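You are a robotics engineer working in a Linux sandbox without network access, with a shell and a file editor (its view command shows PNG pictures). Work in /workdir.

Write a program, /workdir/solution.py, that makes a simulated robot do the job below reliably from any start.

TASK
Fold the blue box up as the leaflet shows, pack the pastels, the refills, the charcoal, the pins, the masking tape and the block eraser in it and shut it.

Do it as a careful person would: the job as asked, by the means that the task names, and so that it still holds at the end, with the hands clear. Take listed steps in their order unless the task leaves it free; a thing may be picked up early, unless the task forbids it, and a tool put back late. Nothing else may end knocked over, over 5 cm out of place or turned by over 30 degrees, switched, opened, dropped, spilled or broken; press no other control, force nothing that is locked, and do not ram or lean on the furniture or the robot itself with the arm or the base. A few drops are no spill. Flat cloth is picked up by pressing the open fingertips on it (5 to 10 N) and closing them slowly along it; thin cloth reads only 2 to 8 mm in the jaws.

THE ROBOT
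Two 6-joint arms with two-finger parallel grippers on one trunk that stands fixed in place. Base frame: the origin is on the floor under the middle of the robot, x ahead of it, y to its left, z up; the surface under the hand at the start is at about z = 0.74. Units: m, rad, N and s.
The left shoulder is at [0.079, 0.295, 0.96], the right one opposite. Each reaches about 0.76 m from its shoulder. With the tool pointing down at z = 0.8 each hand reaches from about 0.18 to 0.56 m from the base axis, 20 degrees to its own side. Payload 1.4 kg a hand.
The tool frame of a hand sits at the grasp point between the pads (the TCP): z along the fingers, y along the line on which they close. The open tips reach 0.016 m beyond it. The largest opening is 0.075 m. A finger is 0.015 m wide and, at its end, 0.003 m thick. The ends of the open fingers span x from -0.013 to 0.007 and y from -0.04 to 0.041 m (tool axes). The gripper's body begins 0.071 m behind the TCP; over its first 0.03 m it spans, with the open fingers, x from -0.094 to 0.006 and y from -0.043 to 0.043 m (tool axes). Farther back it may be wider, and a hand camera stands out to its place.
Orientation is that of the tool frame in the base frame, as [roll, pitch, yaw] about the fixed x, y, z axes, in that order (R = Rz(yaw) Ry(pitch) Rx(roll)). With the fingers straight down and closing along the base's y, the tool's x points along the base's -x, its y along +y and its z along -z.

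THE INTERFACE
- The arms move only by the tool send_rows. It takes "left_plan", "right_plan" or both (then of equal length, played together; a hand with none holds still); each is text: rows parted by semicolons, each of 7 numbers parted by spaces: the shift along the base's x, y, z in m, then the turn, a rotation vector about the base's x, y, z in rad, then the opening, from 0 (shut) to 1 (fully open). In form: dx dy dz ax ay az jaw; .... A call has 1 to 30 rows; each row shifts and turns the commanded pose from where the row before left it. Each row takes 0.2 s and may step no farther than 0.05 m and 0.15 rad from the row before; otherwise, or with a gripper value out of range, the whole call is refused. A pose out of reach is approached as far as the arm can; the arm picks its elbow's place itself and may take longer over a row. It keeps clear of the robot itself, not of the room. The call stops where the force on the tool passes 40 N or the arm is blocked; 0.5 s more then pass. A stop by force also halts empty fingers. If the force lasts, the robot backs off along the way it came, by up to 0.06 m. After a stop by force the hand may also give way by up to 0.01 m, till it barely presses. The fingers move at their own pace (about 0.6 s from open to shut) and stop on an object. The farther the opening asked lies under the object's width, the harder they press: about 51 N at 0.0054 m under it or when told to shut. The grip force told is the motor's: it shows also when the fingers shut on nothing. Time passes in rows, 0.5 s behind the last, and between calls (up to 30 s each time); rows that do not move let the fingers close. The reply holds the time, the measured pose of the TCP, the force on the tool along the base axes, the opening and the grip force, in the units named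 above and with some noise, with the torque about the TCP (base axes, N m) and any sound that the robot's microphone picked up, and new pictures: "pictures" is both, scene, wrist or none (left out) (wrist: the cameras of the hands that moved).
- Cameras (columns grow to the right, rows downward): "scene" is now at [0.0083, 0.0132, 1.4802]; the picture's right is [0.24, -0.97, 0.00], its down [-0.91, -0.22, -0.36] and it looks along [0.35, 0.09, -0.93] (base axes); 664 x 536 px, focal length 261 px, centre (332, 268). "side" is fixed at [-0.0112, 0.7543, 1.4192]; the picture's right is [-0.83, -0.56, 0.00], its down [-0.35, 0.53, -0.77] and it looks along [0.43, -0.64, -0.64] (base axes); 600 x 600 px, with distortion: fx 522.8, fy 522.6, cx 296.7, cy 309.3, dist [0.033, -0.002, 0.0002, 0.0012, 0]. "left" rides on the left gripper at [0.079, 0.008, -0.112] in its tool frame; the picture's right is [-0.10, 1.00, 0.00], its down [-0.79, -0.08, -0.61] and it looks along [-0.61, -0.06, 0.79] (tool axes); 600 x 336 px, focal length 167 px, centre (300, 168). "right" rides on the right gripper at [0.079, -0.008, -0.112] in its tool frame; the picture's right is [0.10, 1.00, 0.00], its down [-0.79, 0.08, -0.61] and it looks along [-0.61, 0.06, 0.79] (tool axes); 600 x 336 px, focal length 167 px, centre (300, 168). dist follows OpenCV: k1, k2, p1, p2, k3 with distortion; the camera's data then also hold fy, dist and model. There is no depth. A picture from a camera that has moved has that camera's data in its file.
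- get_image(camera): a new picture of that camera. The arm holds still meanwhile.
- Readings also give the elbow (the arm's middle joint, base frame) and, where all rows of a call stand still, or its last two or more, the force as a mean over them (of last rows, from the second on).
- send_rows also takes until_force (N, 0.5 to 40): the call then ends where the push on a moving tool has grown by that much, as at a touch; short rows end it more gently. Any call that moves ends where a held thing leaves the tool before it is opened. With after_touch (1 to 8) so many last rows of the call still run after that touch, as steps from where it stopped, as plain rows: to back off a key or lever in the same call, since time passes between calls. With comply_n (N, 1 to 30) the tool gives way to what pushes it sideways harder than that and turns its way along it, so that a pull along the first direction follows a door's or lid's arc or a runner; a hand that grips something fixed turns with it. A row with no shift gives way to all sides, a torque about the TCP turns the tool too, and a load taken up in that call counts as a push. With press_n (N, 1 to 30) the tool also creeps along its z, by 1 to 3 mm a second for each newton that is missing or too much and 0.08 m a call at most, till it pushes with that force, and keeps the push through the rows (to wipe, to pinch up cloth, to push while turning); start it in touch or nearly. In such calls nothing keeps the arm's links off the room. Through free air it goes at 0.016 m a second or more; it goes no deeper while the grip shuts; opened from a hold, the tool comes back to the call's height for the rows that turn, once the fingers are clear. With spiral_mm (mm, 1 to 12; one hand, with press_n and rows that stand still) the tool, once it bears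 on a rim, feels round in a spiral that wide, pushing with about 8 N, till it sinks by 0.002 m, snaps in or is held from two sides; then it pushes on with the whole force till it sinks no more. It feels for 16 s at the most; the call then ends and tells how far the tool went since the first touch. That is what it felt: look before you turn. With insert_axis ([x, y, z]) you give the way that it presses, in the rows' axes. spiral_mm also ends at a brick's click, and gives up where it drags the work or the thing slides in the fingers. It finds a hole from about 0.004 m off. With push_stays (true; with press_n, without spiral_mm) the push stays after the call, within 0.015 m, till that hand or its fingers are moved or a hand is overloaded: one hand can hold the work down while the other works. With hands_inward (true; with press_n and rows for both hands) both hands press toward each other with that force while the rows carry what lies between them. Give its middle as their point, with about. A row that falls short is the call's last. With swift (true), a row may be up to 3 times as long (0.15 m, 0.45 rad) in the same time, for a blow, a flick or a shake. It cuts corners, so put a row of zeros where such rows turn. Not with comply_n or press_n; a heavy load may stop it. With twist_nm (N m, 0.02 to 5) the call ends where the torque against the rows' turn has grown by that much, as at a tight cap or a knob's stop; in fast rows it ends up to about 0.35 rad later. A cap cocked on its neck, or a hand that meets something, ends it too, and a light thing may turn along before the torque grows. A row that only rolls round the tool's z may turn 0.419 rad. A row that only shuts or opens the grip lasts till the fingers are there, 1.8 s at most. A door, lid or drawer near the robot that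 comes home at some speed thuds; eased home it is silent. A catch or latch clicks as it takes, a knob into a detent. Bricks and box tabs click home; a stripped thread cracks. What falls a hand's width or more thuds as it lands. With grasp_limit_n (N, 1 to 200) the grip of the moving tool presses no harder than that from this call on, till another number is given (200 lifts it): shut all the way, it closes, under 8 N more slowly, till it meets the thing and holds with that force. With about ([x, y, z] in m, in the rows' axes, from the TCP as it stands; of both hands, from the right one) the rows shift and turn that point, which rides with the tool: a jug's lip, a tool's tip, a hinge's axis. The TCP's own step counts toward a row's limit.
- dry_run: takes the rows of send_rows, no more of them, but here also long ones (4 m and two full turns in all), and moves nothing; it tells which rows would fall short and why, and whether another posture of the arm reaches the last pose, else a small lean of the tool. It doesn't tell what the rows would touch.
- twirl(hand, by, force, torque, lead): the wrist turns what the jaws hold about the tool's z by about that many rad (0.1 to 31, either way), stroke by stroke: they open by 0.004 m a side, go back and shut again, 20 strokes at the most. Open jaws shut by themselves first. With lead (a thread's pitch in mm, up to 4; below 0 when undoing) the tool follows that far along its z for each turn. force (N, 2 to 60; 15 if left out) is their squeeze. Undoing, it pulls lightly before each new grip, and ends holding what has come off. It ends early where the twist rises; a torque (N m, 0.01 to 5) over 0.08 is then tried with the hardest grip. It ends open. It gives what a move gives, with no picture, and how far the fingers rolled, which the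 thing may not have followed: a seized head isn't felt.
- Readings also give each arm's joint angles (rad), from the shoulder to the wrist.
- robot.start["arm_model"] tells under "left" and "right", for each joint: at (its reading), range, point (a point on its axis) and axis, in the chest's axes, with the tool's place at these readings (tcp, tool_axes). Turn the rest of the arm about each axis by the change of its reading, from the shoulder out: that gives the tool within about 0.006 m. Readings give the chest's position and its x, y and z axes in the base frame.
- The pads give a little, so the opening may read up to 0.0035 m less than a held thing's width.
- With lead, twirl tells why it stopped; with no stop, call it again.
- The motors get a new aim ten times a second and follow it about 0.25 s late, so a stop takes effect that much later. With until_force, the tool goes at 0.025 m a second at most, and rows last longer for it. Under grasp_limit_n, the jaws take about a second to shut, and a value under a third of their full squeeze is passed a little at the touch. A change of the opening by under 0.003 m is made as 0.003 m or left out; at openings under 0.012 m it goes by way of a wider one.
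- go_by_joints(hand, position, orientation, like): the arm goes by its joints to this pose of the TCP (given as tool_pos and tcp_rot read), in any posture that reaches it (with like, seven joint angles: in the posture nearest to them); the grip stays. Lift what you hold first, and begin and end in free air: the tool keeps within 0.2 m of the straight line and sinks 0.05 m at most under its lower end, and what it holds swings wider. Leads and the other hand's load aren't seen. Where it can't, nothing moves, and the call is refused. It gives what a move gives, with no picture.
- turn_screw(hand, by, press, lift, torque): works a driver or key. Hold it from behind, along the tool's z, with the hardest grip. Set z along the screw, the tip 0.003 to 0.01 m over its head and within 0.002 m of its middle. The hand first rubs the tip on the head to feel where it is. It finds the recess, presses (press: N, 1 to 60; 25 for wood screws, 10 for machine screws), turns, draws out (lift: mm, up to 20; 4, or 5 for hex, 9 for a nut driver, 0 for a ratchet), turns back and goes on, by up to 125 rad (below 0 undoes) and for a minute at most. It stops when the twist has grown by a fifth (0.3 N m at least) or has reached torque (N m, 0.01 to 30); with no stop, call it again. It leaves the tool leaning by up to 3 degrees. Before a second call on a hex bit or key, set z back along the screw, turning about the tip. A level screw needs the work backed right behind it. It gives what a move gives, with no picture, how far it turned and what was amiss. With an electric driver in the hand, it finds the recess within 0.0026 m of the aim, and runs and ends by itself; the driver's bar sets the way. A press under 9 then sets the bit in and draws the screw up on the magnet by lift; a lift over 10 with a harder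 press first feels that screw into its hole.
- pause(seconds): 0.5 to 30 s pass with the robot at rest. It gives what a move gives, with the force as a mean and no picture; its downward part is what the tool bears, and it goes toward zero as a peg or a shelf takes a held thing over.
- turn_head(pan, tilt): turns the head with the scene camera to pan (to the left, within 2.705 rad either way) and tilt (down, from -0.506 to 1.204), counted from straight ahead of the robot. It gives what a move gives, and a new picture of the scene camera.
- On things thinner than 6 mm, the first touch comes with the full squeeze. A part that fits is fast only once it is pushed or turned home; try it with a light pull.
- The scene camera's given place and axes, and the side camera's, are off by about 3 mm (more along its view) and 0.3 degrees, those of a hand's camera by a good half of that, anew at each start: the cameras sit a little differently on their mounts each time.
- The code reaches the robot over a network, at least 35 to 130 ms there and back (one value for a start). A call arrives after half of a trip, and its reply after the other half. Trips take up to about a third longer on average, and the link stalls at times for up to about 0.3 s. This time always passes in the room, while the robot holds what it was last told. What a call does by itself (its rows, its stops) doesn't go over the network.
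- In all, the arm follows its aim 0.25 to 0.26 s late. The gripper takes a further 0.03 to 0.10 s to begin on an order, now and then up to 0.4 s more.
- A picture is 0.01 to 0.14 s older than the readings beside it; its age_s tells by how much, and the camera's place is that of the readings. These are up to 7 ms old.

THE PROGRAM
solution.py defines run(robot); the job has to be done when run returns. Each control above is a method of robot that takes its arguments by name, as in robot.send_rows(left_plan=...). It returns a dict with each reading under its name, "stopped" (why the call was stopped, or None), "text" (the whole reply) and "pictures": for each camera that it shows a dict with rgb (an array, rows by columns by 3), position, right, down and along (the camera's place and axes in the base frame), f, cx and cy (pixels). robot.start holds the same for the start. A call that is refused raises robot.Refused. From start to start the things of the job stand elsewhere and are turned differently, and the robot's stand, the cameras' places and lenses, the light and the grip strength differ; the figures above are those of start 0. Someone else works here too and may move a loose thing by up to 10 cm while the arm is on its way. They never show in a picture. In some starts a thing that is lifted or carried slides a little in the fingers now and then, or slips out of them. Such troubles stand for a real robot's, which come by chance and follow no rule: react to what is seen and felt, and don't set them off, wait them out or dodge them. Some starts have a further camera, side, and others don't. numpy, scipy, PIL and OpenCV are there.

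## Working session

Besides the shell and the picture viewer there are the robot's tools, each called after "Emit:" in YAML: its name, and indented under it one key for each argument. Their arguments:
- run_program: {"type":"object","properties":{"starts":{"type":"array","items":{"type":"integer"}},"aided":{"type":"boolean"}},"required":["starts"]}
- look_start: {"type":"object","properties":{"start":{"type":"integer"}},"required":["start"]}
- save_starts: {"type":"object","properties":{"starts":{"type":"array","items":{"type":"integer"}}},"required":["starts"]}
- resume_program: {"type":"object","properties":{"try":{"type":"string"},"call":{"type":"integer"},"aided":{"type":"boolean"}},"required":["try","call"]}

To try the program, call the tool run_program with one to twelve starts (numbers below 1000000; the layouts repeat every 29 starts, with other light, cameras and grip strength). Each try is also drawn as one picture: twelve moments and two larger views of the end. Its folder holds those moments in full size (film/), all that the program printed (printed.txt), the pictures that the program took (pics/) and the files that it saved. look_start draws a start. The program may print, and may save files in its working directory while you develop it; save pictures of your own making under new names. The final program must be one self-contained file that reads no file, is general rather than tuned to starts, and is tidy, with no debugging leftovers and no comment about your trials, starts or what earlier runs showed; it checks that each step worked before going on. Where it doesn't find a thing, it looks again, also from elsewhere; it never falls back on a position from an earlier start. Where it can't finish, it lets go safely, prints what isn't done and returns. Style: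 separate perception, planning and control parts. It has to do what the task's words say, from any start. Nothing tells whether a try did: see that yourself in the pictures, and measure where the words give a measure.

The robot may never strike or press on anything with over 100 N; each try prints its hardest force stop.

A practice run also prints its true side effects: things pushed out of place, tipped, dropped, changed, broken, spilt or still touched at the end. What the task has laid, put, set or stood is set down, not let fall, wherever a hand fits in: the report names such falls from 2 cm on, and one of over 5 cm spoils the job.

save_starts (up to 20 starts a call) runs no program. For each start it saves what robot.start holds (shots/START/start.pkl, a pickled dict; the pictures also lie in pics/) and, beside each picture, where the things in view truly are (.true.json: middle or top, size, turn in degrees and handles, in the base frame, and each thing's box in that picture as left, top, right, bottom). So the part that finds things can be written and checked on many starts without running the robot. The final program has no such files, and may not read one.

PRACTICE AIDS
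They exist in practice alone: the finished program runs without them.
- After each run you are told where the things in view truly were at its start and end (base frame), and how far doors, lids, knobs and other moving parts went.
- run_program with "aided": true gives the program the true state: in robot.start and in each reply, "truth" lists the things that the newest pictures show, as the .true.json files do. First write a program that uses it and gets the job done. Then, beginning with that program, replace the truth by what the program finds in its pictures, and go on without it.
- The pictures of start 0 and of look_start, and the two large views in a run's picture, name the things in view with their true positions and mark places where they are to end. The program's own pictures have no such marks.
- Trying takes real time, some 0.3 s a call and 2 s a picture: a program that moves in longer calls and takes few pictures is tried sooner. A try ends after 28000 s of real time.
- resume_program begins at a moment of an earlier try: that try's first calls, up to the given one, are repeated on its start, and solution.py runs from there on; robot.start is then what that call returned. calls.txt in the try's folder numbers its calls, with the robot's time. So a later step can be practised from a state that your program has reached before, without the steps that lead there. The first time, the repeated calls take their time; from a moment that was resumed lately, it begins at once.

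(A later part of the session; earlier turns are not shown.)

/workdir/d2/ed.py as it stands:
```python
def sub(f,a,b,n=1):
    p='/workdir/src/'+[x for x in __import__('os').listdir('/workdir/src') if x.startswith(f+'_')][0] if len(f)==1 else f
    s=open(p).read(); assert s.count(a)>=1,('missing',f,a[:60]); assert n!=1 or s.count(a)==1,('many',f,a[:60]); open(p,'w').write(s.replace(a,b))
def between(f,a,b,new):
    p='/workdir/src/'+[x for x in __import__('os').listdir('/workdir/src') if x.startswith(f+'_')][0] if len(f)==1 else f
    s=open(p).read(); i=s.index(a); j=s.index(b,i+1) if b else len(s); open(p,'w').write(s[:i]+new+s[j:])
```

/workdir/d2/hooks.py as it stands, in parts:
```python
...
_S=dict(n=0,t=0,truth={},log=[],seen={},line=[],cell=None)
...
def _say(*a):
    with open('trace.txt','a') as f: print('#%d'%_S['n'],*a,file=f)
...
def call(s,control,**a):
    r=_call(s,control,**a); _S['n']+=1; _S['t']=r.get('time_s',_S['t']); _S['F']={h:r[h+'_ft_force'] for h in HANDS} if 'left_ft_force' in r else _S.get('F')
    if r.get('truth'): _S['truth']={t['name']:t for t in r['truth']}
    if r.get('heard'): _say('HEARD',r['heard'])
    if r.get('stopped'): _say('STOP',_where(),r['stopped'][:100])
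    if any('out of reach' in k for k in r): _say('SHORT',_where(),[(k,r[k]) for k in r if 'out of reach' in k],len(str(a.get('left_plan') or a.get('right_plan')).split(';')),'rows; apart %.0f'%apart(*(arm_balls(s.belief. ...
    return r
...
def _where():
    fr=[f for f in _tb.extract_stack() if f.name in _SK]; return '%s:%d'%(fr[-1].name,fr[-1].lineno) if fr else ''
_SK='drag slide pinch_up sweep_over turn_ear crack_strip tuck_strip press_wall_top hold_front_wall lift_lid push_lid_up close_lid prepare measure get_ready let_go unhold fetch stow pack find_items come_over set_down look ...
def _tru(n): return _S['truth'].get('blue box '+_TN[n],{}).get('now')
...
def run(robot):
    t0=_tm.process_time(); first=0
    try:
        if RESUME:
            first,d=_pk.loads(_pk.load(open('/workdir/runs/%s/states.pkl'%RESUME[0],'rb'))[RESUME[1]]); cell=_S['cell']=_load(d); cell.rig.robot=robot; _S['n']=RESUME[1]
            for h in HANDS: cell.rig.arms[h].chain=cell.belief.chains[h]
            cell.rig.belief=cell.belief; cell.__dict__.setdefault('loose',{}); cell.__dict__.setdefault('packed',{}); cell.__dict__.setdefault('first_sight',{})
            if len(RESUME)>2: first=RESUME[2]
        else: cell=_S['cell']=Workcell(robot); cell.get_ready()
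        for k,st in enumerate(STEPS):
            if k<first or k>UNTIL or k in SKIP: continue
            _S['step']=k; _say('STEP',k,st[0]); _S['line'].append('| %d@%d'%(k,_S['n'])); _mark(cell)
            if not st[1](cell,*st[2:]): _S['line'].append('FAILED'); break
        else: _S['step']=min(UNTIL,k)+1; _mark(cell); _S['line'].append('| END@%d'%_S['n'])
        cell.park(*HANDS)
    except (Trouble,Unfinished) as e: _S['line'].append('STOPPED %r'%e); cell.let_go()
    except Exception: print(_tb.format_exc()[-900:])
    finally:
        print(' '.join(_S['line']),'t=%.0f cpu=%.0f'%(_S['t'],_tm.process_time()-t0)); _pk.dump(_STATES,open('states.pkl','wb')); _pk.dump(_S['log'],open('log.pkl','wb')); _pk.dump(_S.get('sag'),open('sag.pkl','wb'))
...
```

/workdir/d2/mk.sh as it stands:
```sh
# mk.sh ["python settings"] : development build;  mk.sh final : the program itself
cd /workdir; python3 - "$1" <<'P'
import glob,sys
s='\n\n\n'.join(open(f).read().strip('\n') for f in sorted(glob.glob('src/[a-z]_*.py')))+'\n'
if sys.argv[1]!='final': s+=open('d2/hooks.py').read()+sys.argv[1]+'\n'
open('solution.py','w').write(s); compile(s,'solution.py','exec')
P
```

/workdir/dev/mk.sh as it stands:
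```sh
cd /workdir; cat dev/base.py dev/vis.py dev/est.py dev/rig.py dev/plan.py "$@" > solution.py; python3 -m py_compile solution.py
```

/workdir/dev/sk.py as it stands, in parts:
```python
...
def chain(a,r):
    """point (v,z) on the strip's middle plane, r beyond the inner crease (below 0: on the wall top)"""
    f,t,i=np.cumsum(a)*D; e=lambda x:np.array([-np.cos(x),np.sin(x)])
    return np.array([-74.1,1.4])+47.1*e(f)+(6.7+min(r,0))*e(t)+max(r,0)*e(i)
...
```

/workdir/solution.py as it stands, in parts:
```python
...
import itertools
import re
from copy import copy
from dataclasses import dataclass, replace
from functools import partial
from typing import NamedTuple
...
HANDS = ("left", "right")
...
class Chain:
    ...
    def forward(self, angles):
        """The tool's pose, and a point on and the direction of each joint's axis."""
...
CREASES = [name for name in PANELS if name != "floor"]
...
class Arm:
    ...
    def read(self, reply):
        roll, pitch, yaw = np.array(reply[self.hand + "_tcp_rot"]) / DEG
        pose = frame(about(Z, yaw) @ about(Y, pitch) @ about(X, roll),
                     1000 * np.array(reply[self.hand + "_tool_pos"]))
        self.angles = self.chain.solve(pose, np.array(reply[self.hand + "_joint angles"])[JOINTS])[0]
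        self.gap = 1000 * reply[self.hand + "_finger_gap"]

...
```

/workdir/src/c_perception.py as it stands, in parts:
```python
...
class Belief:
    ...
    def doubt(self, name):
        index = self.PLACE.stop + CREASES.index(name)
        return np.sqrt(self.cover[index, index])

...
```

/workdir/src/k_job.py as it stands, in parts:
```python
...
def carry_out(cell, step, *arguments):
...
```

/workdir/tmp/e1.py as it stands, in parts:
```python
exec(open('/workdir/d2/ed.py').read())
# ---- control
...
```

```bash
cd /workdir; cat src/h_skills.py; sed -n 1,75p src/c_perception.py
```

```text
# ======================================================================================
# Skills
# ======================================================================================

def drag(cell, grip, goal):
    """Draw the flat blank over the table, in short strokes, since the fingers slip on it."""
    cell.travel({hand: above.on(cell.box) for hand, above in zip(HANDS, grip.pair(HOVER))})
    cell.look("left")
    for hand, pressing in zip(HANDS, grip.pair()):
        cell.place(hand, pressing.shifted(z=7))
        cell.touch(hand, pressing)
    for _ in range(8):
        far = length(goal.corners() - cell.box.corners()).max()
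        if far < 10:
            break
        aim, paths = cell.box.toward(goal, min(1.3, 75 / far)), {}
        cell.go_both([grip.pair(10)], dwell=1)
        cell.go_both([grip.pair(), grip.pair(press=6)], step=4)
        for hand, pressing in zip(HANDS, grip.pair(press=6)):
            start, end = pressing.on(cell.box), pressing.on(aim)
            way = apply(end.pose, TIP) - apply(start.pose, TIP)
            force = start.force + 3.5 * way / max(length(way), 1)
            paths[hand] = [pressing.on(cell.box.toward(aim, share))._replace(force=force)
                           for share in (0.02, 0.5, 1)] + [end, end.shifted(z=12)]
        cell.rig.move(paths, step=12)
        reached = cell.box.toward(aim, 0.66)
        cell.belief.expect_place((reached.x, reached.y, reached.yaw), 8)
        cell.go_both([grip.pair(HOVER)], dwell=1)
        cell.look("left", reaches=(24, 14, 7, 3))
    cell.go_both([grip.pair(HOVER + 20)])


def slide(cell, grip, goal):
    """Move the box over the table by one of its walls."""
    hand = grip.hand
    cell.approach(hand, grip.pose(HOVER, 48))
    cell.place(hand, grip.pose(gap=48))
    if cell.shut(hand, grip.pose(), 25) > 14:
        raise Trouble("the wall is not between the fingers")
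    path = [grip.pose().shifted(z=3).on(cell.box.toward(goal, share)) for share in np.linspace(0, 1, 6)]
    cell.rig.move({hand: path + [grip.pose().on(goal)]}, step=14, turn=0.05, dwell=1)
    cell.belief.expect_place((goal.x, goal.y, goal.yaw), 5)
    cell.release(hand, grip.pose(gap=40), grip.pose(HOVER + 15, 40))
    cell.look(hand)


def prepare(cell, ways, shapes=(), spots=(), press=23):
    """Choose a way, slide the box if there is no room for any, and hold it down."""
    least = 75 if cell.packed else -60 if cell.box.angles["front"] > 10 else -np.inf
    spots = [spot for spot in spots if spot[1] > least]
    for moves in range(4):
        plan = cell.planner.arrange(ways, shapes, spots, press, moves)
        if not plan.grip:
            break
        (drag if isinstance(plan.grip, Drag) else slide)(cell, plan.grip, plan.box)
    if plan.room < 0:
        raise Trouble("the arms have no room for it")
    if plan.hold:
        cell.hold_down(OTHER[plan.way.hand], plan.hold)
    return plan.way


def shapes_with(cell, *changes):
    return [cell.box.angles] + [cell.box.folded(change).angles for change in changes]


def pinch_up(cell, name):
    way = prepare(cell, pinches(name, cell.box.angles))
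    hand = way.hand
    cell.approach(hand, way.above())
    cell.place(hand, way.lowered(16), way.lowered(9))
    cell.touch(hand, way.lowered(CARD))
    cell.go(hand, way.lowered(CARD, way.PRESS), step=4)
    gap = cell.shut(hand, way.shut(), 15)
    inset = way.inset(cell.tool(hand), gap)
    cell.go(hand, *way.rolling(inset, gap), turn=0.14)
    cell.go(hand, *way.leaving(inset, gap, cell.rig.arms[hand].gap), sudden=True, grasp_limit_n=200)
    cell.belief.expect_angles({name: 15}, 8)


def sweep_over(cell, name, peak, seconds):
    if name in SIDES:
        spots = lattice((0, -40, 40), (50, -50, 0, 100, -100, 150))
    elif name == "flap":
        spots = lattice((0, -35, 35), (150, 100, 180))
    else:
        spots = lattice((0, -40, 40), (140, 100, 240, 50))
    way = prepare(cell, sweeps(name, cell.box.angles[name], peak),
                  shapes_with(cell, {name: 90}, {name: peak}), spots)
    hand = way.hand
    cell.approach(hand, way.above())
    cell.place(hand, way.beside(14, 3))
    cell.go(hand, way.beside(8, 0), way.at_angle(way.angle), dwell=1)
    extra = 0
    for angles in way.stages():
        cell.go(hand, *(way.urged(angle, extra) for angle in angles), dwell=1)
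        if "wing" in name and angles[-1] < 100:     # pushed so far from where it is held, the box gives way
            cell.belief.expect_angles({name: 80}, 10)
            cell.look(hand, 6, ranges={name: (30, 120, 10)})
            cell.go(hand, way.urged(angles[-1], extra), dwell=1)
        for _ in range(3):      # a finger that lags would slide down to the crease
            lag = way.lag(cell.tool(hand), angles[-1])
            if lag > 4:
                extra = min(extra + 0.3 * lag, 7)
                cell.go(hand, way.urged(angles[-1], extra), dwell=1)
    if seconds:
        cell.go(hand, way.urged(peak, extra), dwell=5 * seconds - 4)
    cell.go(hand, *way.leaving())
    cell.belief.expect_angles({name: 0.57 * peak}, 8)


def turn_ear(cell, name, peak):
    side, end = np.sign(PANELS[name].hinge)
    spots = lattice((0, -50 * side, 50 * side), (40, 100, 150, 200) if end < 0 else (-40, -100, 170, 220))
    way = prepare(cell, ear_turns(name, cell.box.angles, peak),
                  shapes_with(cell, *({name: angle} for angle in (45, 90, 120, peak))), spots, 20)
    hand = way.hand
    cell.approach(hand, way.around(HOVER))
    cell.place(hand, way.around())
    cell.shut(hand, way.pose(way.first, 0), 40)
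    cell.go(hand, *way.turning(way.first, peak), dwell=20)
    cell.go(hand, *way.turning(peak, 90))
    cell.release(hand, way.pose(90, 22), way.pose(90, 22, HOVER))
    cell.belief.expect_angles({name: 0.57 * peak}, 8)


FLOOR_SPOTS = lattice((0, -40, 40), (35, 50, 62))


def strip_angles(cell):
    return tuple(cell.box.angles[name] for name in STRIP)


def crack_strip(cell):
    way = prepare(cell, cracks(strip_angles(cell)), shapes_with(cell), FLOOR_SPOTS)
    hand, approach, over = way.hand, way.approach(), (16, 8, 104)
    cell.approach(hand, approach[0])
    cell.place(hand, approach[1])
    cell.go(hand, *approach[2:], step=12, dwell=1)
    if not 0.7 < cell.shut(hand, way.along(way.taken, way.HELD), 200) < 6:
        raise Trouble("the inner wall is not between the fingers")
    cell.go(hand, *way.bending(way.taken, over, way.HELD, 250), dwell=5)
    cell.go(hand, *way.bending(over, way.FLATTENED, way.HELD + 2, -100))
    cell.go(hand, *way.regripping(), step=14)
    for lap in (-9, -6.5, -4):
        cell.go(hand, way.along(way.UPRIGHT, lap, 12, -60), sudden=True, dwell=2)
        short = way.beyond(cell.tool(hand)) - lap
        if abs(short) > 1:
            cell.go(hand, way.along(way.UPRIGHT, lap - short, 12, -60), dwell=1)
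        cell.shut(hand, way.along(way.UPRIGHT, lap, 0, 0), 200)
        cell.go(hand, *way.bending(way.UPRIGHT, way.LEANING, lap, 380), dwell=1)
        if way.bend(cell.tool(hand)) > 20:
            break
        cell.go(hand, *way.bending(way.LEANING, way.UPRIGHT, lap, 0))
    else:
        raise Trouble("the wall top does not bend")
    cell.go(hand, *way.bending(way.LEANING, (45, 75, 0), lap, 300),
            *way.bending((45, 75, 0), (16, 112, 0), lap, 250), dwell=15)
    cell.go(hand, *way.bending((16, 112, 0), (76, 48, 0), lap, 30))
    cell.release(hand, *(way.along((60, 55, 0), beyond, 25).opened(37) for beyond in (lap, 55)))
    cell.belief.expect_angles(dict(zip(STRIP, (42, 50, 25))), 5)


def tuck_strip(cell):
    shapes = shapes_with(cell, *(dict(zip(STRIP, (90, angle, angle))) for angle in (45, 90)))
    way = prepare(cell, tucks(), shapes, FLOOR_SPOTS, 18)
    hand = way.hand
    if is_upright(cell.box.angles):
        cell.approach(hand, way.clamp(86).opened(37))
        cell.place(hand, way.clamp(14).opened(37))
    else:
        cell.rig.clicks = 0
        cell.approach(hand, way.start().shifted(0, -10, 50))
        cell.place(hand, way.start())
        cell.go(hand, *way.raising(), step=12)
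        cell.go(hand, *way.rolling(), step=12, dwell=2)
    if cell.shut(hand, way.clamp(14), 200) > 12.5:
        raise Trouble("the inner wall does not come home")
    for grip in (13, 17, 10, 15):       # sliding down, the fingers draw the tabs into their slots
        if cell.rig.clicks < 2:
            cell.release(hand, way.clamp(17), way.clamp(27), way.clamp(27))
            cell.shut(hand, way.clamp(27), grip)
            cell.sink(hand, way.clamp(16, 1.4 * grip + 2))
    cell.release(hand, way.clamp(18).opened(37), way.clamp(86).opened(37))


def press_home(cell, v, start, force):
    way = prepare(cell, presses(v))
    cell.approach(way.hand, way.pose(HOVER + 25))
    cell.place(way.hand, way.pose(start))
    cell.sink(way.hand, way.pose(50, 6))
    cell.sink(way.hand, way.pose(press=force))
    cell.go(way.hand, way.pose(start), way.pose(HOVER + 25), step=20)


def hold_front_wall(cell, way, moment=0):
    cell.approach("right", way.holding(HOVER + 12, 35))
    cell.place("right", way.holding(gap=35))
    if not 4 < cell.shut("right", way.holding(), 200) < 14:
        raise Trouble("the front wall is not between the fingers")
    cell.hold("right", way.holding(force=(0, -8), moment=moment))


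def lift_lid(cell):
    way = prepare(cell, lid_ways(LidLift, cell.box.angles, (25, 15, 35)))
    hold_front_wall(cell, way, 500)
    cell.approach("left", way.pose(way.back, 75, 30))
    cell.place("left", way.pose(way.back, gap=30))
    cell.shut("left", way.pose(way.back), 25)
    cell.go("left", *(way.pose(back, lift=1.3) for back in np.linspace(way.back, 50, 8)[1:]), dwell=3)
    cell.go("left", *map(way.pose, (41, 32, 24)))
    cell.release("left", way.pose(24, gap=30), way.pose(24, 65, 30))
    cell.belief.expect_angles({"back": 14, "flap": way.flap - 3}, 8)


def push_lid_up(cell):
    way = prepare(cell, lid_ways(LidPush, cell.box.angles, (25, 15, 35)))
    hold_front_wall(cell, way, 300)
    cell.approach("left", way.keys()[0])
    cell.place("left", way.pose(way.back, 40))
    cell.go("left", *(way.pose(back, push=1.3) for back in np.linspace(way.back, 94, 10)), dwell=15)
    cell.go("left", *map(way.pose, (80, 65, 50)), way.pose(48, 34), way.keys()[-1])
    cell.belief.expect_angles({"back": 39}, 8)


def close_lid(cell):
    way = prepare(cell, lid_ways(LidClose, cell.box.angles, (0, 10)))
    hold_front_wall(cell, way)
    cell.approach("left", way.start())
    cell.place("left", way.spanning(way.back, way.lid, out=12))
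    cell.holds.clear()
    cell.go_both(way.raising(), step=15)
    cell.go_both(way.handing_over(), dwell=1)
    cell.go_both(way.lowering(), step=10, dwell=1)
    cell.place("right", *way.withdrawing())
    cell.belief.expect_angles({"back": 88, "lid": way.AJAR, "flap": way.flap}, 4)
    cell.look("right", 6, ranges={"lid": (36, 84, 8)})
    if cell.box.angles["lid"] < way.AJAR - 16:
        raise Trouble("the lid has met something")
    way = replace(way, flap=cell.box.angles["flap"])
    cell.go_both([way.ready()], dwell=1)
    for hand in HANDS:
        cell.rig.settle(hand)
    cell.go_both(way.tucking(), step=8, dwell=1)
    cell.go_both(way.pressing(), step=10, dwell=1)
    cell.go_both([(way.spanning(90, 90).shifted(0, 15, 30).opened(OPEN), way.pointing((-110, 90)))])
    cell.belief.expect_angles({"back": 89, "lid": 91, "flap": 88}, 5)


def come_over(cell, item, sure):
    """Bring a hand right over an item.  Returns the way to stow it, with the grasp where the item lies."""
    for _ in range(3):
        ways = cell.planner.stows(item, cell.spots)
        if not ways:
            raise Trouble(f"no hand gets at the {item.name}")
        way, planned = prepare(cell, ways), cell.spots[item]
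        cell.park(OTHER[way.hand])
        cell.travel({way.hand: replace(way.grasp, spot=planned).above().on(cell.box)})
        if not cell.see_item(cell.view(way.hand), item, planned) and not sure:
            break
        if max(offset(item, cell.spots[item], planned)) < 15:
            return replace(way, grasp=replace(way.grasp, spot=cell.spots[item]))
    raise Trouble(f"no sign of the {item.name}")


def fetch(cell, item, grasp, sure):
    """Take an item up.  Returns the gap of the fingers on it."""
    hand, around = grasp.hand, grasp.pose(grasp.spare)
    cell.place(hand, around.shifted(z=HOVER - 20), around.shifted(z=20))
    if item in cell.loose and not sure:
        seen = locate_item(cell.view(hand), item, cell.ground, cell.loose[item])
        if seen is not None and (abs(invert(cell.loose[item]) @ seen)[:2, 3] > (16, grasp.spare / 2 + 2)).any():
            raise Trouble(f"the {item.name} is no longer between the fingers")
    cell.go(hand, around, step=8, dwell=1)
    if apply(cell.tool(hand), TIP)[2] > apply(around.pose, TIP)[2] + 5:
        raise Trouble("a finger has landed on something")
    cell.go(hand, grasp.pose(4), dwell=1)
    cell.go(hand, grasp.pose(4).opened(0), sudden=True, dwell=5, grasp_limit_n=15)
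    gap = cell.rig.arms[hand].gap
    if not item.size[2] - 5 < gap < grasp.width + 6:
        raise Trouble(f"the fingers have no proper hold of the {item.name}")
    cell.go(hand, grasp.pose(4).opened(0).shifted(z=HOVER), step=18, carrying=True)
    return gap


def set_down(cell, hand, waypoint, gap):
    """Lower what the fingers hold at this gap, and let go of it."""
    held = waypoint.opened(0)
    cell.place(hand, held.shifted(z=HOVER - 15), held.shifted(z=24), step=18, carrying=True)
    if cell.rig.arms[hand].gap < gap - 6:
        raise Slipped("the fingers are empty")
    cell.go(hand, held, step=6, dwell=2)
    cell.release(hand, waypoint)
    cell.go(hand, waypoint.shifted(z=25), waypoint.shifted(z=HOVER - 12), waypoint.shifted(z=HOVER).opened(OPEN),
            step=18, dwell=2)


def stow(cell, item, sure):
    """Sure: its spot has been seen twice, so glare in the hand's camera is no reason to stop."""
    way = come_over(cell, item, sure)
    hand, arm = way.hand, cell.rig.arms[way.hand]
    if item in cell.packed and is_stowed(item, cell.packed[item]):
        return
    gap = fetch(cell, item, way.grasp, sure)
    try:
        cell.approach(hand, way.pose(HOVER).opened(0), carrying=True)
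        set_down(cell, hand, way.pose(), gap)
    except Trouble:
        if arm.opening == 0 and arm.gap > gap - 6:
            cell.travel({hand: way.grasp.pose(7).shifted(z=HOVER).opened(0).on(cell.box)})
            set_down(cell, hand, way.grasp.pose(7), gap)
        raise
    if not cell.see_item(cell.look(hand), item, item.home):
        raise Trouble(f"no sign of the {item.name}")
# ======================================================================================
# Perception
# ======================================================================================

class Belief:
    """A Gaussian belief about how hands and cameras lie off their readings, and about the box.

    For each arm: joint offsets, their ripple, sag, backlash, the shift and turn of the whole
    arm, and those of its camera's mount.  Then the scene camera, the box's x, y and yaw, and
    the angles of the creases.
    """
    ARM_MEAN = np.r_[[0] * 18, 0, 5e-4, 2e-4, 2e-4, 1e-4, 0, 0, 8e-4, 0, 28e-4, 25e-4, 0,
                     0, 0, 0, 0, -0.015, 0, [0] * 6]
    ARM_SPREAD = np.r_[0.007, 0.007, 0.007, 0.035, 0.025, 0.045, [12e-4] * 12, [6e-4] * 6,
                       [2e-3] * 6, 6, 6, 2.5, 0.008, 0.011, 0.008, 1.8, 1.4, 2.2, [25e-4] * 3]
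    LINK_MASSES = np.array([1.47, 0.98, 0.47, 0.4, 0.7])
    PARTS = {"left": slice(0, 42), "right": slice(42, 84), "scene": slice(84, 90)}
    PLACE = slice(90, 93)
    BOX = slice(90, 93 + len(CREASES))

    def __init__(self, chains):
        self.chains = chains
        self.mean = np.r_[self.ARM_MEAN, self.ARM_MEAN, np.zeros(9 + len(CREASES))]
        self.cover = np.diag(np.r_[self.ARM_SPREAD, self.ARM_SPREAD, 3, 3, 5, [0.005] * 3,
                                   [10] * 3, [0.2] * len(CREASES)] ** 2)

    @property
    def box(self):
        return as_box(self.mean[self.BOX])

    def doubt(self, name):
        index = self.PLACE.stop + CREASES.index(name)
        return np.sqrt(self.cover[index, index])

    def _reset(self, index, value, spread):
        self.cover[index], self.cover[:, index] = 0, 0
        self.mean[index], self.cover[index, index] = value, spread ** 2

    def expect_place(self, place, spread):
        for offset, (value, scale) in enumerate(zip(place, (1, 1, 0.4))):
            self._reset(self.PLACE.start + offset, value, spread * scale)

    def expect_angles(self, angles, spread):
        for name, value in angles.items():
            self._reset(self.PLACE.stop + CREASES.index(name), value, spread)

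    def loosen(self, spread):
        """The box has been touched: it may have slid, and its bent creases have crept."""
        creep = [1.0 if abs(angle) > 3 else 0.05 for angle in self.box.angles.values()]
        self.cover[self.BOX, self.BOX] += np.diag(np.r_[spread, spread, 0.4 * spread, creep] ** 2)

    def _effects(self, hand, angles, camera=False):
        """How each parameter of an arm moves its tool, or its camera, at these joint angles."""
        pose, points, axes = self.chains[hand].forward(angles)
        place = pose[:3, 3]
        jacobian = np.vstack([np.cross(axes, place - points).T, axes.T])
        centres = np.array([points[1:3].mean(0), points[2:4].mean(0), points[3], points[5],
                            apply(pose, [-44, 0, -90])])
        weight = np.array([0] + [
            np.cross(self.LINK_MASSES[j - 1:] @ (centres[j - 1:] - points[j]), -0.00981 * Z)
            @ axes[j] for j in range(1, 6)])

        def mounted(turn, pivot):
            return np.block([[turn, np.cross(turn.T, place - pivot).T], [np.zeros((3, 3)), turn]])

        return np.c_[jacobian, jacobian * np.sin(2 * angles), jacobian * np.cos(2 * angles),
                     jacobian * weight, jacobian * np.tanh(weight / 0.1),
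                     mounted(np.eye(3), points[0]),
                     mounted(pose[:3, :3], apply(pose, [79, 0, -112])) * camera]

    def _offset(self, hand, angles):
        return self._effects(hand, angles) @ self.mean[self.PARTS[hand]]

    def tool_pose(self, hand, angles):
        """Where the tool truly is at these readings."""
```

```bash
cd /workdir; cat > tmp/e2.py <<'P'
exec(open('/workdir/d2/ed.py').read())
sub('a','import re\nfrom copy import copy\n','import re\nfrom contextlib import suppress\nfrom copy import copy\n')
sub('c','''    def doubt(self, name):
        index = self.PLACE.stop + CREASES.index(name)
        return np.sqrt(self.cover[index, index])

''','')
h=open('d2/hooks.py').read()
h=h.replace('press_wall_top','press_home')
h=h.replace("            for h in HANDS: cell.rig.arms[h].chain=cell.belief.chains[h]\n","            for h in HANDS:\n                a=cell.rig.arms[h]; a.chain=cell.belief.chains[h]\n                if a.commanded.shape==(6,): a.commanded=a.chain.forward(a.commanded)[0]\n")
h=h.replace("if not st[1](cell,*st[2:]):","if not carry_out(cell,*st[1:]):")
h=h.replace("    if r.get('heard'): _say","    if control=='send_rows' and _S.get('F') and max(np.linalg.norm(f) for f in _S['F'].values())>33: _say('FORCE',_where(),_S['F'])\n    if r.get('heard'): _say")
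open('d2/hooks.py','w').write(h)
P
python3 tmp/e2.py; grep -n "def likeliest_angles" -A28 src/c_perception.py; bash d2/mk.sh "AID=False"; python3 -c "import solution" && echo ok; python3 -m pyflakes solution.py 2>/dev/null | head
```

```text
454:def likeliest_angles(views, fit, ranges):
455-    """Of the creases' angles within these (low, high, step), those that look most like the views."""
456-    cameras = [view.moved(fit.values[6 * k:6 * k + 6]) for k, view in enumerate(views)]
457-
458-    def best_of(candidates, sigma):
459-        seen = [blur(view.blue, sigma) for view in views]
460-
461-        def mismatch(angles):
462-            box = fit.box.folded(angles)
463-            return sum(((blur(render(camera, box, 1)[0], sigma + 0.2) - blue) ** 2 * view.free).sum()
464-                       for camera, view, blue in zip(cameras, views, seen))
465-
466-        return min(candidates, key=mismatch)
467-
468-    grid = itertools.product(*(np.arange(low, high + 1, step) for low, high, step in ranges.values()))
469-    best = best_of([dict(zip(ranges, angles)) for angles in grid], 1.5 * len(ranges))
470-    for name, (_, _, step) in ranges.items():
471-        best = best_of([{**best, name: best[name] + step * k / 3} for k in range(-2, 3)], 1.2)
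472-    return best
473-
474-
475-def observe_box(belief, views, ranges=None, reaches=(14, 7, 3)):
476-    """Fit the box to the views; creases with a range are searched for.  A good fit is kept."""
477-    ranges = ranges or {}
478-    _, mean, cover = belief.prior(views)
479-    fit = fit_box(views, mean, cover, mean, reaches, without=ranges)
480-    if ranges:
481-        angles = likeliest_angles(views, fit, ranges)
482-        belief.expect_angles(angles, 8)
ok
```

```bash
cd /workdir; sed -n 1,480p src/e_planning.py
```

```text
# ======================================================================================
# Planning
# ======================================================================================

class Waypoint(NamedTuple):
    """A pose of the tool, its opening, and the load that its point `at` puts on the work."""
    pose: np.ndarray
    gap: float
    force: np.ndarray = ZERO
    at: np.ndarray = TIP
    moment: np.ndarray = ZERO

    def shifted(self, u=0, v=0, z=0):
        return Waypoint(frame(origin=(u, v, z)) @ self.pose, self.gap, at=self.at)

    def opened(self, gap):
        return self._replace(gap=gap)

    def on(self, box):
        """From the box frame to the base frame."""
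        turn = box.pose[:3, :3]
        return self._replace(pose=box.pose @ self.pose, force=turn @ self.force,
                             moment=turn @ self.moment)

    @property
    def wrench(self):
        return np.r_[self.force, np.cross(self.pose[:3, :3] @ self.at, self.force) + self.moment]


def hand_at(point, yaw=0, tilt=0, roll=0, gap=0, force=ZERO, at=TIP, moment=ZERO):
    """The tool with its point `at` on a point; the fingers lean by tilt toward the yaw."""
    turn, at = about(Z, yaw) @ about(Y, -tilt) @ about(X, roll) @ DOWN, np.array(at, float)
    return Waypoint(frame(turn, point - turn @ at), gap, np.array(force, float), at, moment)


PARKED = {hand: Waypoint(frame(DOWN, (250, 450 * SIDE[hand], 1000)), OPEN) for hand in HANDS}
HOVER = 72          # height from which the fingertips come down, over the walls


# ---- the ways to do each fold, in the box frame --------------------------------------

@dataclass
class Way:
    """One way to do a step.  Its cost is in mm of clearance that it is worth giving up."""
    hand: str
    cost: float

    def keys(self):
        """Waypoints that stand for the whole motion."""
        raise NotImplementedError

    def partner_keys(self):
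        """What the other hand does meanwhile, key by key."""
        return []

    def footing(self):
        """Points that need the table under them."""
        return np.empty((0, 3))

    def brinks(self):
        """Points that may be over the table or beyond it, but not right at its edge."""
        return np.empty((0, 3))


@dataclass
class Straddle(Way):
    """The fingers stand on either side of a panel; sense tells which one is outside."""
    name: str
    angle: float
    offset: float
    sense: int

    def __post_init__(self):
        self.panel = PANELS[self.name]
        self.origin = np.r_[self.panel.hinge, 0] + self.offset * self.panel.axis
        self.yaw = self.panel.outward - 90 * self.sense
        self.span = self.panel.depth * cos(self.angle)


@dataclass
class Pinch(Straddle):
    """Lifts a flat panel: one finger presses inside its crease, the other takes up its edge."""
    roll: float
    INSET, PRESS, DRAW, LEVEL = 7, 23, 6, -3.2

    def pose(self, inset, height, gap, roll, opening, press=0, share=0):
        back = 3 * (roll > 0)
        point = self.origin - (inset + back * cos(roll)) * self.panel.across + height * Z
        inner = np.array([0, -self.sense * (gap / 2 + back), TIP[2]])
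        waypoint = hand_at(point, self.yaw, 0, self.sense * roll, opening, -press * Z, inner)
        return waypoint._replace(at=inner + self.sense * gap * share * Y)

    def above(self):
        return self.pose(10, HOVER, OPEN, 0, OPEN)

    def lowered(self, height, press=0):
        gap = self.INSET + self.span + 9
        return self.pose(self.INSET, height, gap, self.LEVEL, gap, press, 0.45)

    def drawing(self, waypoint):
        """With a pull that bears the outer finger harder on the edge."""
        return waypoint._replace(force=waypoint.force - self.DRAW * self.panel.across)

    def shut(self):
        return self.drawing(self.pose(self.INSET - 1, CARD, self.INSET + self.span - 1, self.LEVEL, 0,
                                      self.PRESS, 0.45))

    def inset(self, tool, gap):
        return (self.origin - apply(tool, [0, -self.sense * gap / 2, TIP[2]])) @ self.panel.across

    def rolling(self, inset, gap):
        return [self.drawing(self.pose(inset, CARD, gap, roll, 0, self.PRESS - 3))
                for roll in np.linspace(0, self.roll, 10)]

    def leaving(self, inset, gap, held):
        """The fingers open wide only once the lower one is off the card."""
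        return [self.pose(inset, 6, gap + 10, self.roll, held + 7)] * 3 + [
            self.pose(inset, 8, gap + 20, self.roll, OPEN), self.pose(15, 14, OPEN, 0, OPEN), self.above()]

    def keys(self):
        return [self.above(), self.lowered(CARD), self.leaving(self.INSET, self.span + 7, 0)[3]]

    def footing(self):
        return np.array([self.origin - 4 * self.panel.across])

    def brinks(self):
        return np.array([self.origin + (self.span + 3) * self.panel.across])


@dataclass
class Sweep(Straddle):
    """Bends a lifted panel over, to a peak from which it springs back to upright."""
    tilt: float
    peak: float
    GAP = 45

    def pose(self, out, height, force=ZERO):
        at = [TIP_CORNER[0] * (self.tilt > 0), self.sense * self.GAP / 2, TIP[2]]
        return hand_at(self.origin + out * self.panel.across + height * Z, self.yaw, self.tilt, 0,
                       self.GAP, force, at)

    def at_angle(self, angle, effort=1):
        depth, across = self.panel.depth, self.panel.across
        moment = effort * crease_moment(self.name, angle, self.angle)
        if angle <= 90:
            lap = np.interp(angle, [40, 70], [min(11, depth * sin(self.angle) + 0.5), 11])
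            push = max(5 * effort, moment / depth / max(sin(angle), 0.6))
            return self.pose(depth * cos(angle) + CARD / 2 * sin(angle),
                             CARD / 2 + depth * sin(angle) - lap, -push * across)
        radius = depth - 11
        if self.name in SIDES:      # far over, the ears' feet bear on the flat walls
            moment += effort * np.interp(angle, [130, 145], [0, 150])
        return self.pose(radius * cos(angle) + CARD / 2 * sin(angle),
                         CARD / 2 * (1 - cos(angle)) + radius * sin(angle),
                         moment / radius * (cos(angle) * Z - sin(angle) * across))

    def beside(self, off, up):
        return self.at_angle(self.angle).shifted(*(off * self.panel.across + up * Z))

    def above(self):
        return self.pose(self.span + 14, HOVER)

    def stages(self):
        """The angles on the way: up to about upright, well beyond, and to the peak."""
        angles = np.r_[np.arange(self.angle + 6, 50, 6), np.linspace(max(52, self.angle), self.peak, 10)]
        return [part for part in np.split(angles, np.searchsorted(angles, (100, 125))) if len(part)]

    def urged(self, angle, extra):
        """With an extra push across the crease."""
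        waypoint = self.at_angle(angle)
        return waypoint._replace(force=waypoint.force - extra * sin(angle) * self.panel.across)

    def lag(self, tool, angle):
        waypoint = self.at_angle(angle)
        return (apply(tool, waypoint.at) - apply(waypoint.pose, waypoint.at)) @ self.panel.across

    def leaving(self):
        return [self.at_angle(angle, max(0, (angle - 90) / (self.peak - 89)))
                for angle in np.arange(self.peak, 89, -22)] + [self.pose(20, HOVER)]

    def keys(self):
        return [self.above(), self.beside(14, 0), self.at_angle(90), self.at_angle(self.peak)]


@dataclass
class EarTurn(Way):
    """Takes an ear of an upright side wall from above and turns it in; first is the hand's turn."""
    name: str
    angle: float
    wall: float
    first: float
    peak: float
    GAP, HEIGHT = 50, 28

    def pose(self, turn, gap, height=HEIGHT, place=None):
        hinge = PANELS[self.name].hinge
        side, end = np.sign(hinge)
        way = direction(end * (90 + side * (turn if place is None else place)))
        point = np.array([side * PANELS["far"].hinge[0], hinge[1]]) + (42 if side > 0 else 37) * way
        return hand_at(np.r_[point, height], end * (90 + side * turn) + 180 * (side > 0), gap=gap)

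    def around(self, height=HEIGHT):
        lean = 30 * cos(self.wall) * np.sign(PANELS[self.name].hinge[0])
        return self.pose(self.first, self.GAP, height, self.angle).shifted(u=lean)

    def turning(self, start, end):
        return [self.pose(turn, 0) for turn in np.linspace(start, end, int(abs(end - start) / 6) + 2)[1:]]

    def keys(self):
        return [self.around(HOVER), self.around(), self.pose(90, 22, HOVER)] + [
            self.pose(turn, 0) for turn in np.linspace(self.first, self.peak, 9)]


STRIP_FOOT = np.array([PANELS["front"].hinge[1], CARD / 2])


def is_raised(strip):
    return strip[0] > 12 or sum(strip) > 55


def strip_point(angles, beyond):
    """(v, z) on the middle plane of the front strip, beyond the inner wall's crease or before it."""
    front, top, inner = (direction(180 - total) for total in np.cumsum(angles))
    return (STRIP_FOOT + PANELS["front"].depth * front
            + (PANELS["top"].depth + min(beyond, 0)) * top + max(beyond, 0) * inner)


@dataclass
class Crack(Way):
    """Takes up the front strip and bends its two close creases, one after the other.

    Card goes on bending where it has once given way.  So the jaws hold the inner crease
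    straight, with their tips at the upper one, while that one is bent.
    """
    angles: tuple
    tilt: float
    OFFSET, WEDGE, LOOSE, HELD = -15, 43, 25, 16
    UPRIGHT, LEANING, FLATTENED = (82, 0, 0), (58, 35, 0), (76, 0, 12)

    def pose(self, point, slope, gap=0, moment=0, force=(0, 0)):
        """The tip of the outer finger on a point."""
        at = [TIP_CORNER[0] if self.tilt else TIP[0], (CARD - max(gap, CARD)) / 2, TIP[2]]
        turn = about(X, 90 - slope) @ about(Y, -self.tilt) @ DOWN
        return Waypoint(frame(turn, np.r_[self.OFFSET, point] - turn @ at), gap, np.r_[0, force],
                        np.array(at), -moment * X)

    def along(self, angles, beyond, gap=0, moment=None):
        """With a moment in the crease that is bent, and that of the front wall's own crease."""
        spring = np.clip(6 * (angles[0] - 42), -150, 220)
        push = 0 if moment is None else (spring - moment) / (48 + max(beyond, 0))
        return self.pose(strip_point(angles, beyond), sum(angles), gap, moment or 0,
                         push * direction(90 - angles[0]))

    def bending(self, start, end, beyond, moment):
        count = int(abs(np.subtract(end, start)).max() / 10) + 2
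        return [self.along(angles, beyond, 0, moment) for angles in np.linspace(start, end, count)[1:]]

    @property
    def taken(self):
        """The strip's angles when it is first gripped."""
        return (20, 20, 50) if is_raised(self.angles) else (58, 3, 26)

    def approach(self):
        """Two waypoints in free air, then those that bring the inner wall between the fingers."""
        edge = strip_point(self.angles, PANELS["inner"].depth)
        if is_raised(self.angles):
            outside = min(edge[0], strip_point(self.angles, 0)[0]) - 15
            return [self.pose((outside, z), 90, OPEN) for z in (edge[1] + 30, edge[1] + 10, 42)] + [
                self.along(self.taken, self.HELD, 20, -100)]
        under = min(16, (edge[1] - 5.5) / sin(self.WEDGE))
        tip = edge + under * direction(-self.WEDGE)
        return [self.pose(tip + shift, self.WEDGE, self.LOOSE) for shift in ((-25, 50), (-14, 1), (-2, 0))] + [
            self.along(angles, beyond, self.LOOSE, -120) for angles, beyond in (
                ((8, 5, 32), 41 - under), ((30, 6, 28), 25), ((55, 5, 25), 20), ((66, 3, 24), 16))] + [
            self.along(self.taken, self.HELD, 14, -60)]

    def regripping(self):
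        """The outer finger goes round the kink, and sets the front wall up from below."""
        return [self.pose(point, slope, gap) for point, slope, gap in (
            ((-125, 58), 75, 42), ((-141, 46), 65, 48), ((-138, 11), 52, 48), ((-115, 10), 50, 48))] + [
            self.along((front, 0, 0), -12, gap, moment)
            for front, gap, moment in ((50, 40, 0), (65, 28, -40), (82, 17, -60))]

    @staticmethod
    def beyond(tool):
        """How far the fingertips are beyond the inner crease of the straight strip."""
        return length(apply(tool, TIP)[1:] - STRIP_FOOT) - PANELS["front"].depth - PANELS["top"].depth

    @staticmethod
    def bend(tool):
        """By how much the strip is bent between its foot and the fingers."""
        return heading(apply(tool, TIP)[1:] - STRIP_FOOT) - heading(-tool[1:3, 2])

    def keys(self):
        return self.approach() + self.regripping()[2::2] + [
            self.along((16, 8, 104), self.HELD), self.along((16, 112, 0), -6),
            self.along((76, 48, 0), -6), self.along((60, 55, 0), 55, 37)]


@dataclass
class Tuck(Way):
    """Rolls the front wall up and its inner wall over, and presses the tabs into the floor."""
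    tilt: float
    OFFSET, ROLL = -8, 57

    def pose(self, point, gap, roll, force=(0, 0)):
        """The leading finger on a point."""
        return hand_at(np.r_[self.OFFSET, point], 0, self.tilt, roll, gap, np.r_[0, force], [0, gap / 2, TIP[2]])

    def behind(self, point, push=0):
        """The trailing finger on a point."""
        return self.pose(point + OPEN * direction(self.ROLL), OPEN, self.ROLL, (push, 0))

    def over(self, total):
        """The leading finger on the inner wall, the three creases adding up to a total."""
        push, press = (np.interp(total, [158, 180, 205, 230], values) for values in ([5, 4, 3, 1], [0, -3, -4, -4]))
        point = (-69, 52) + 33 * direction(180 - total) + CARD / 2 * direction(270 - total)
        span = point - (-77, 32)
        roll = np.clip(heading(span), 0, self.ROLL)
        return self.pose(point, span[0] / cos(roll), roll, (push, press))

    def clamp(self, height, press=0):
        return self.pose((-66, height), 9.5, -1, (0, -press)).opened(0)

    def start(self):
        return self.behind((-140, 14))

    def raising(self):
        return [self.behind(point, push) for point, push in (
            ((-114, 13), 0), ((-99, 23), 2), ((-88, 31), 4), ((-77, 34), 5))]

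    def rolling(self):
        return [self.over(total) for total in np.linspace(130, 230, 6)] + [
            self.pose((-51, 16), 25, -1), self.pose((-56, 13), 19.5, -1)]

    def keys(self):
        return [self.start().shifted(0, -10, 50), self.start(), *self.raising(), *self.rolling()[::2],
                self.clamp(86)]


@dataclass
class Press(Way):
    """Presses with the shut fingers on the top of the front wall, or on the lid behind it."""
    v: float
    tilt: float

    def pose(self, height=47, press=0):
        return hand_at([0, self.v, height], 0, self.tilt, 0, 0, -press * Z)

    def keys(self):
        return [self.pose(HOVER + 25), self.pose()]


@dataclass
class WallGrip(Way):
    """Takes an upright wall from above."""
    name: str
    offset: float
    sense: int
    tilt: float

    def pose(self, height=27, gap=0):
        panel = PANELS[self.name]
        middle = np.r_[panel.hinge, height] + self.offset * panel.axis
        middle -= 3.3 * (self.name == "front") * panel.across
        return hand_at(middle, panel.outward - 90 * self.sense, self.tilt, gap=gap)

    def keys(self):
        return [self.pose(HOVER, 48), self.pose()]


@dataclass
class Drag(Way):
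    """Both hands press on the flat blank, far apart."""
    offset: float
    turn: float
    SPOTS = {"left": 225, "right": -100}

    def pair(self, height=CARD, press=0):
        return [hand_at([self.offset, self.SPOTS[hand], height], self.turn - 22 * SIDE[hand], 10, 0, 15,
                        -press * Z, TIP_CORNER) for hand in HANDS]

    def keys(self):
        return [self.pair(HOVER)[0], self.pair()[0]]

    def partner_keys(self):
        return [self.pair(HOVER)[1], self.pair()[1]]

    def footing(self):
        return np.array([[self.offset - 10, v, 0] for v in self.SPOTS.values()])


def lid_point(back, lid, along, flap=0, down=0, out=0):
    """(v, z) so far along the lid, then down the flap, then off the outer face."""
    return (np.array([PANELS["back"].hinge[1], CARD / 2]) + 47.1 * direction(back)
            + along * direction(back + lid) + down * direction(back + lid + flap)
            + out * direction(back + lid + flap - 90))


@dataclass
class LidWay(Way):
    """The left hand works on the lid, from behind; the right hand holds the front wall."""
    back: float
    lid: float
    flap: float
    tilt: float
    MIDDLE, LID = -5, PANELS["lid"].depth

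    def holding(self, height=27, gap=0, force=(0, 0), moment=0):
        """The moment presses the back of the floor on the table."""
        return hand_at([self.MIDDLE, -70.8, height], gap=gap, force=np.r_[0, force], moment=-moment * X)

    def partner_keys(self):
        return [self.holding(HOVER + 12, 35)] + [self.holding()] * (len(self.keys()) - 1)


@dataclass
class LidLift(LidWay):
    """Takes the flap and lifts the lid with the back wall, pulling the two into line."""

    def pose(self, back, down=21, gap=0, lift=0):
        rise = back - self.back
        flap = self.flap - min(0.5 * rise, 15)
        point = lid_point(back, self.lid, self.LID + min(0.3 * rise, 8) * (lift > 0), flap, down)
        return hand_at(np.r_[self.MIDDLE, point], 0, self.tilt, back + self.lid + flap - 90, gap,
                       np.r_[0, lift * direction(back + 90)])

    def keys(self):
        return [self.pose(self.back, 75, 30), self.pose(self.back), self.pose(25), self.pose(50),
                self.pose(24, 65, 30)]


@dataclass
class LidPush(LidWay):
    """Pushes the lifted lid up from below till the back wall stands."""

    def pose(self, back, off=0, push=0):
        slope = max(back, 48)
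        point = lid_point(back, self.lid, self.LID, out=CARD / 2) - 22 * direction(slope) + (off, 0)
        return hand_at(np.r_[self.MIDDLE, point], 0, self.tilt, -58, 0,
                       np.r_[0, push * direction(back + 90)], [0, -3, TIP[2]])

    def keys(self):
        return [self.pose(self.back, 40).shifted(0, 15, 35), self.pose(self.back, 40),
                self.pose(60), self.pose(94), self.pose(48, 34).shifted(0, 15, 15)]


@dataclass
class LidClose(LidWay):
    """The left hand spans lid and back wall; the right one holds against it, then guides the flap."""
    ROLL, AJAR = 66, 68

    def spanning(self, back, lid, push=0, slant=0, off=12, out=0, brace=0):
        """The leading finger on the lid, the trailing one so far off the back wall."""
        lid = max(lid, self.lid)
        point = lid_point(back, lid, np.interp(lid, [30, 60], [48, 56]), out=CARD / 2 + out)
        trail = np.array([75.5 + off, 32]) - point
        if back < 90:
            gap, roll = min(OPEN, (point[1] - 36) / 0.92), self.ROLL
        elif length(trail) < OPEN:
            gap, roll = length(trail), min(self.ROLL, -heading(trail))
        else:
            gap, roll = OPEN, min(self.ROLL, np.arccos(min(trail[0] / OPEN, 1)) / DEG)
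        force = np.r_[0, push * direction(90 + back + lid + slant)] - brace * Y
        at = [0, -gap / 2 - np.interp(back + lid + roll, [170, 185], [3, 0]), TIP[2]]
        return hand_at(np.r_[self.MIDDLE, point], 0, self.tilt, -roll, gap, force, at)

    def backstop(self, roll, push, off=0):
        return hand_at([self.MIDDLE, -75.5 - off, 30 + roll / 7], 0, self.tilt, roll, 30, push * Y,
                       [TIP[0], -15, TIP[2]])

    def pointing(self, point, force=(0, 0)):
        return hand_at(np.r_[self.MIDDLE, point], 0, self.tilt, self.ROLL, 0, np.r_[0, force])

    def on_flap(self, lid, flap, push, down, out=2):
        return self.pointing(lid_point(90, lid, self.LID, flap, down, out), push * direction(180 + lid + flap))

    def start(self):
        return self.spanning(self.back, self.lid, out=15).shifted(0, 60, 40)
```

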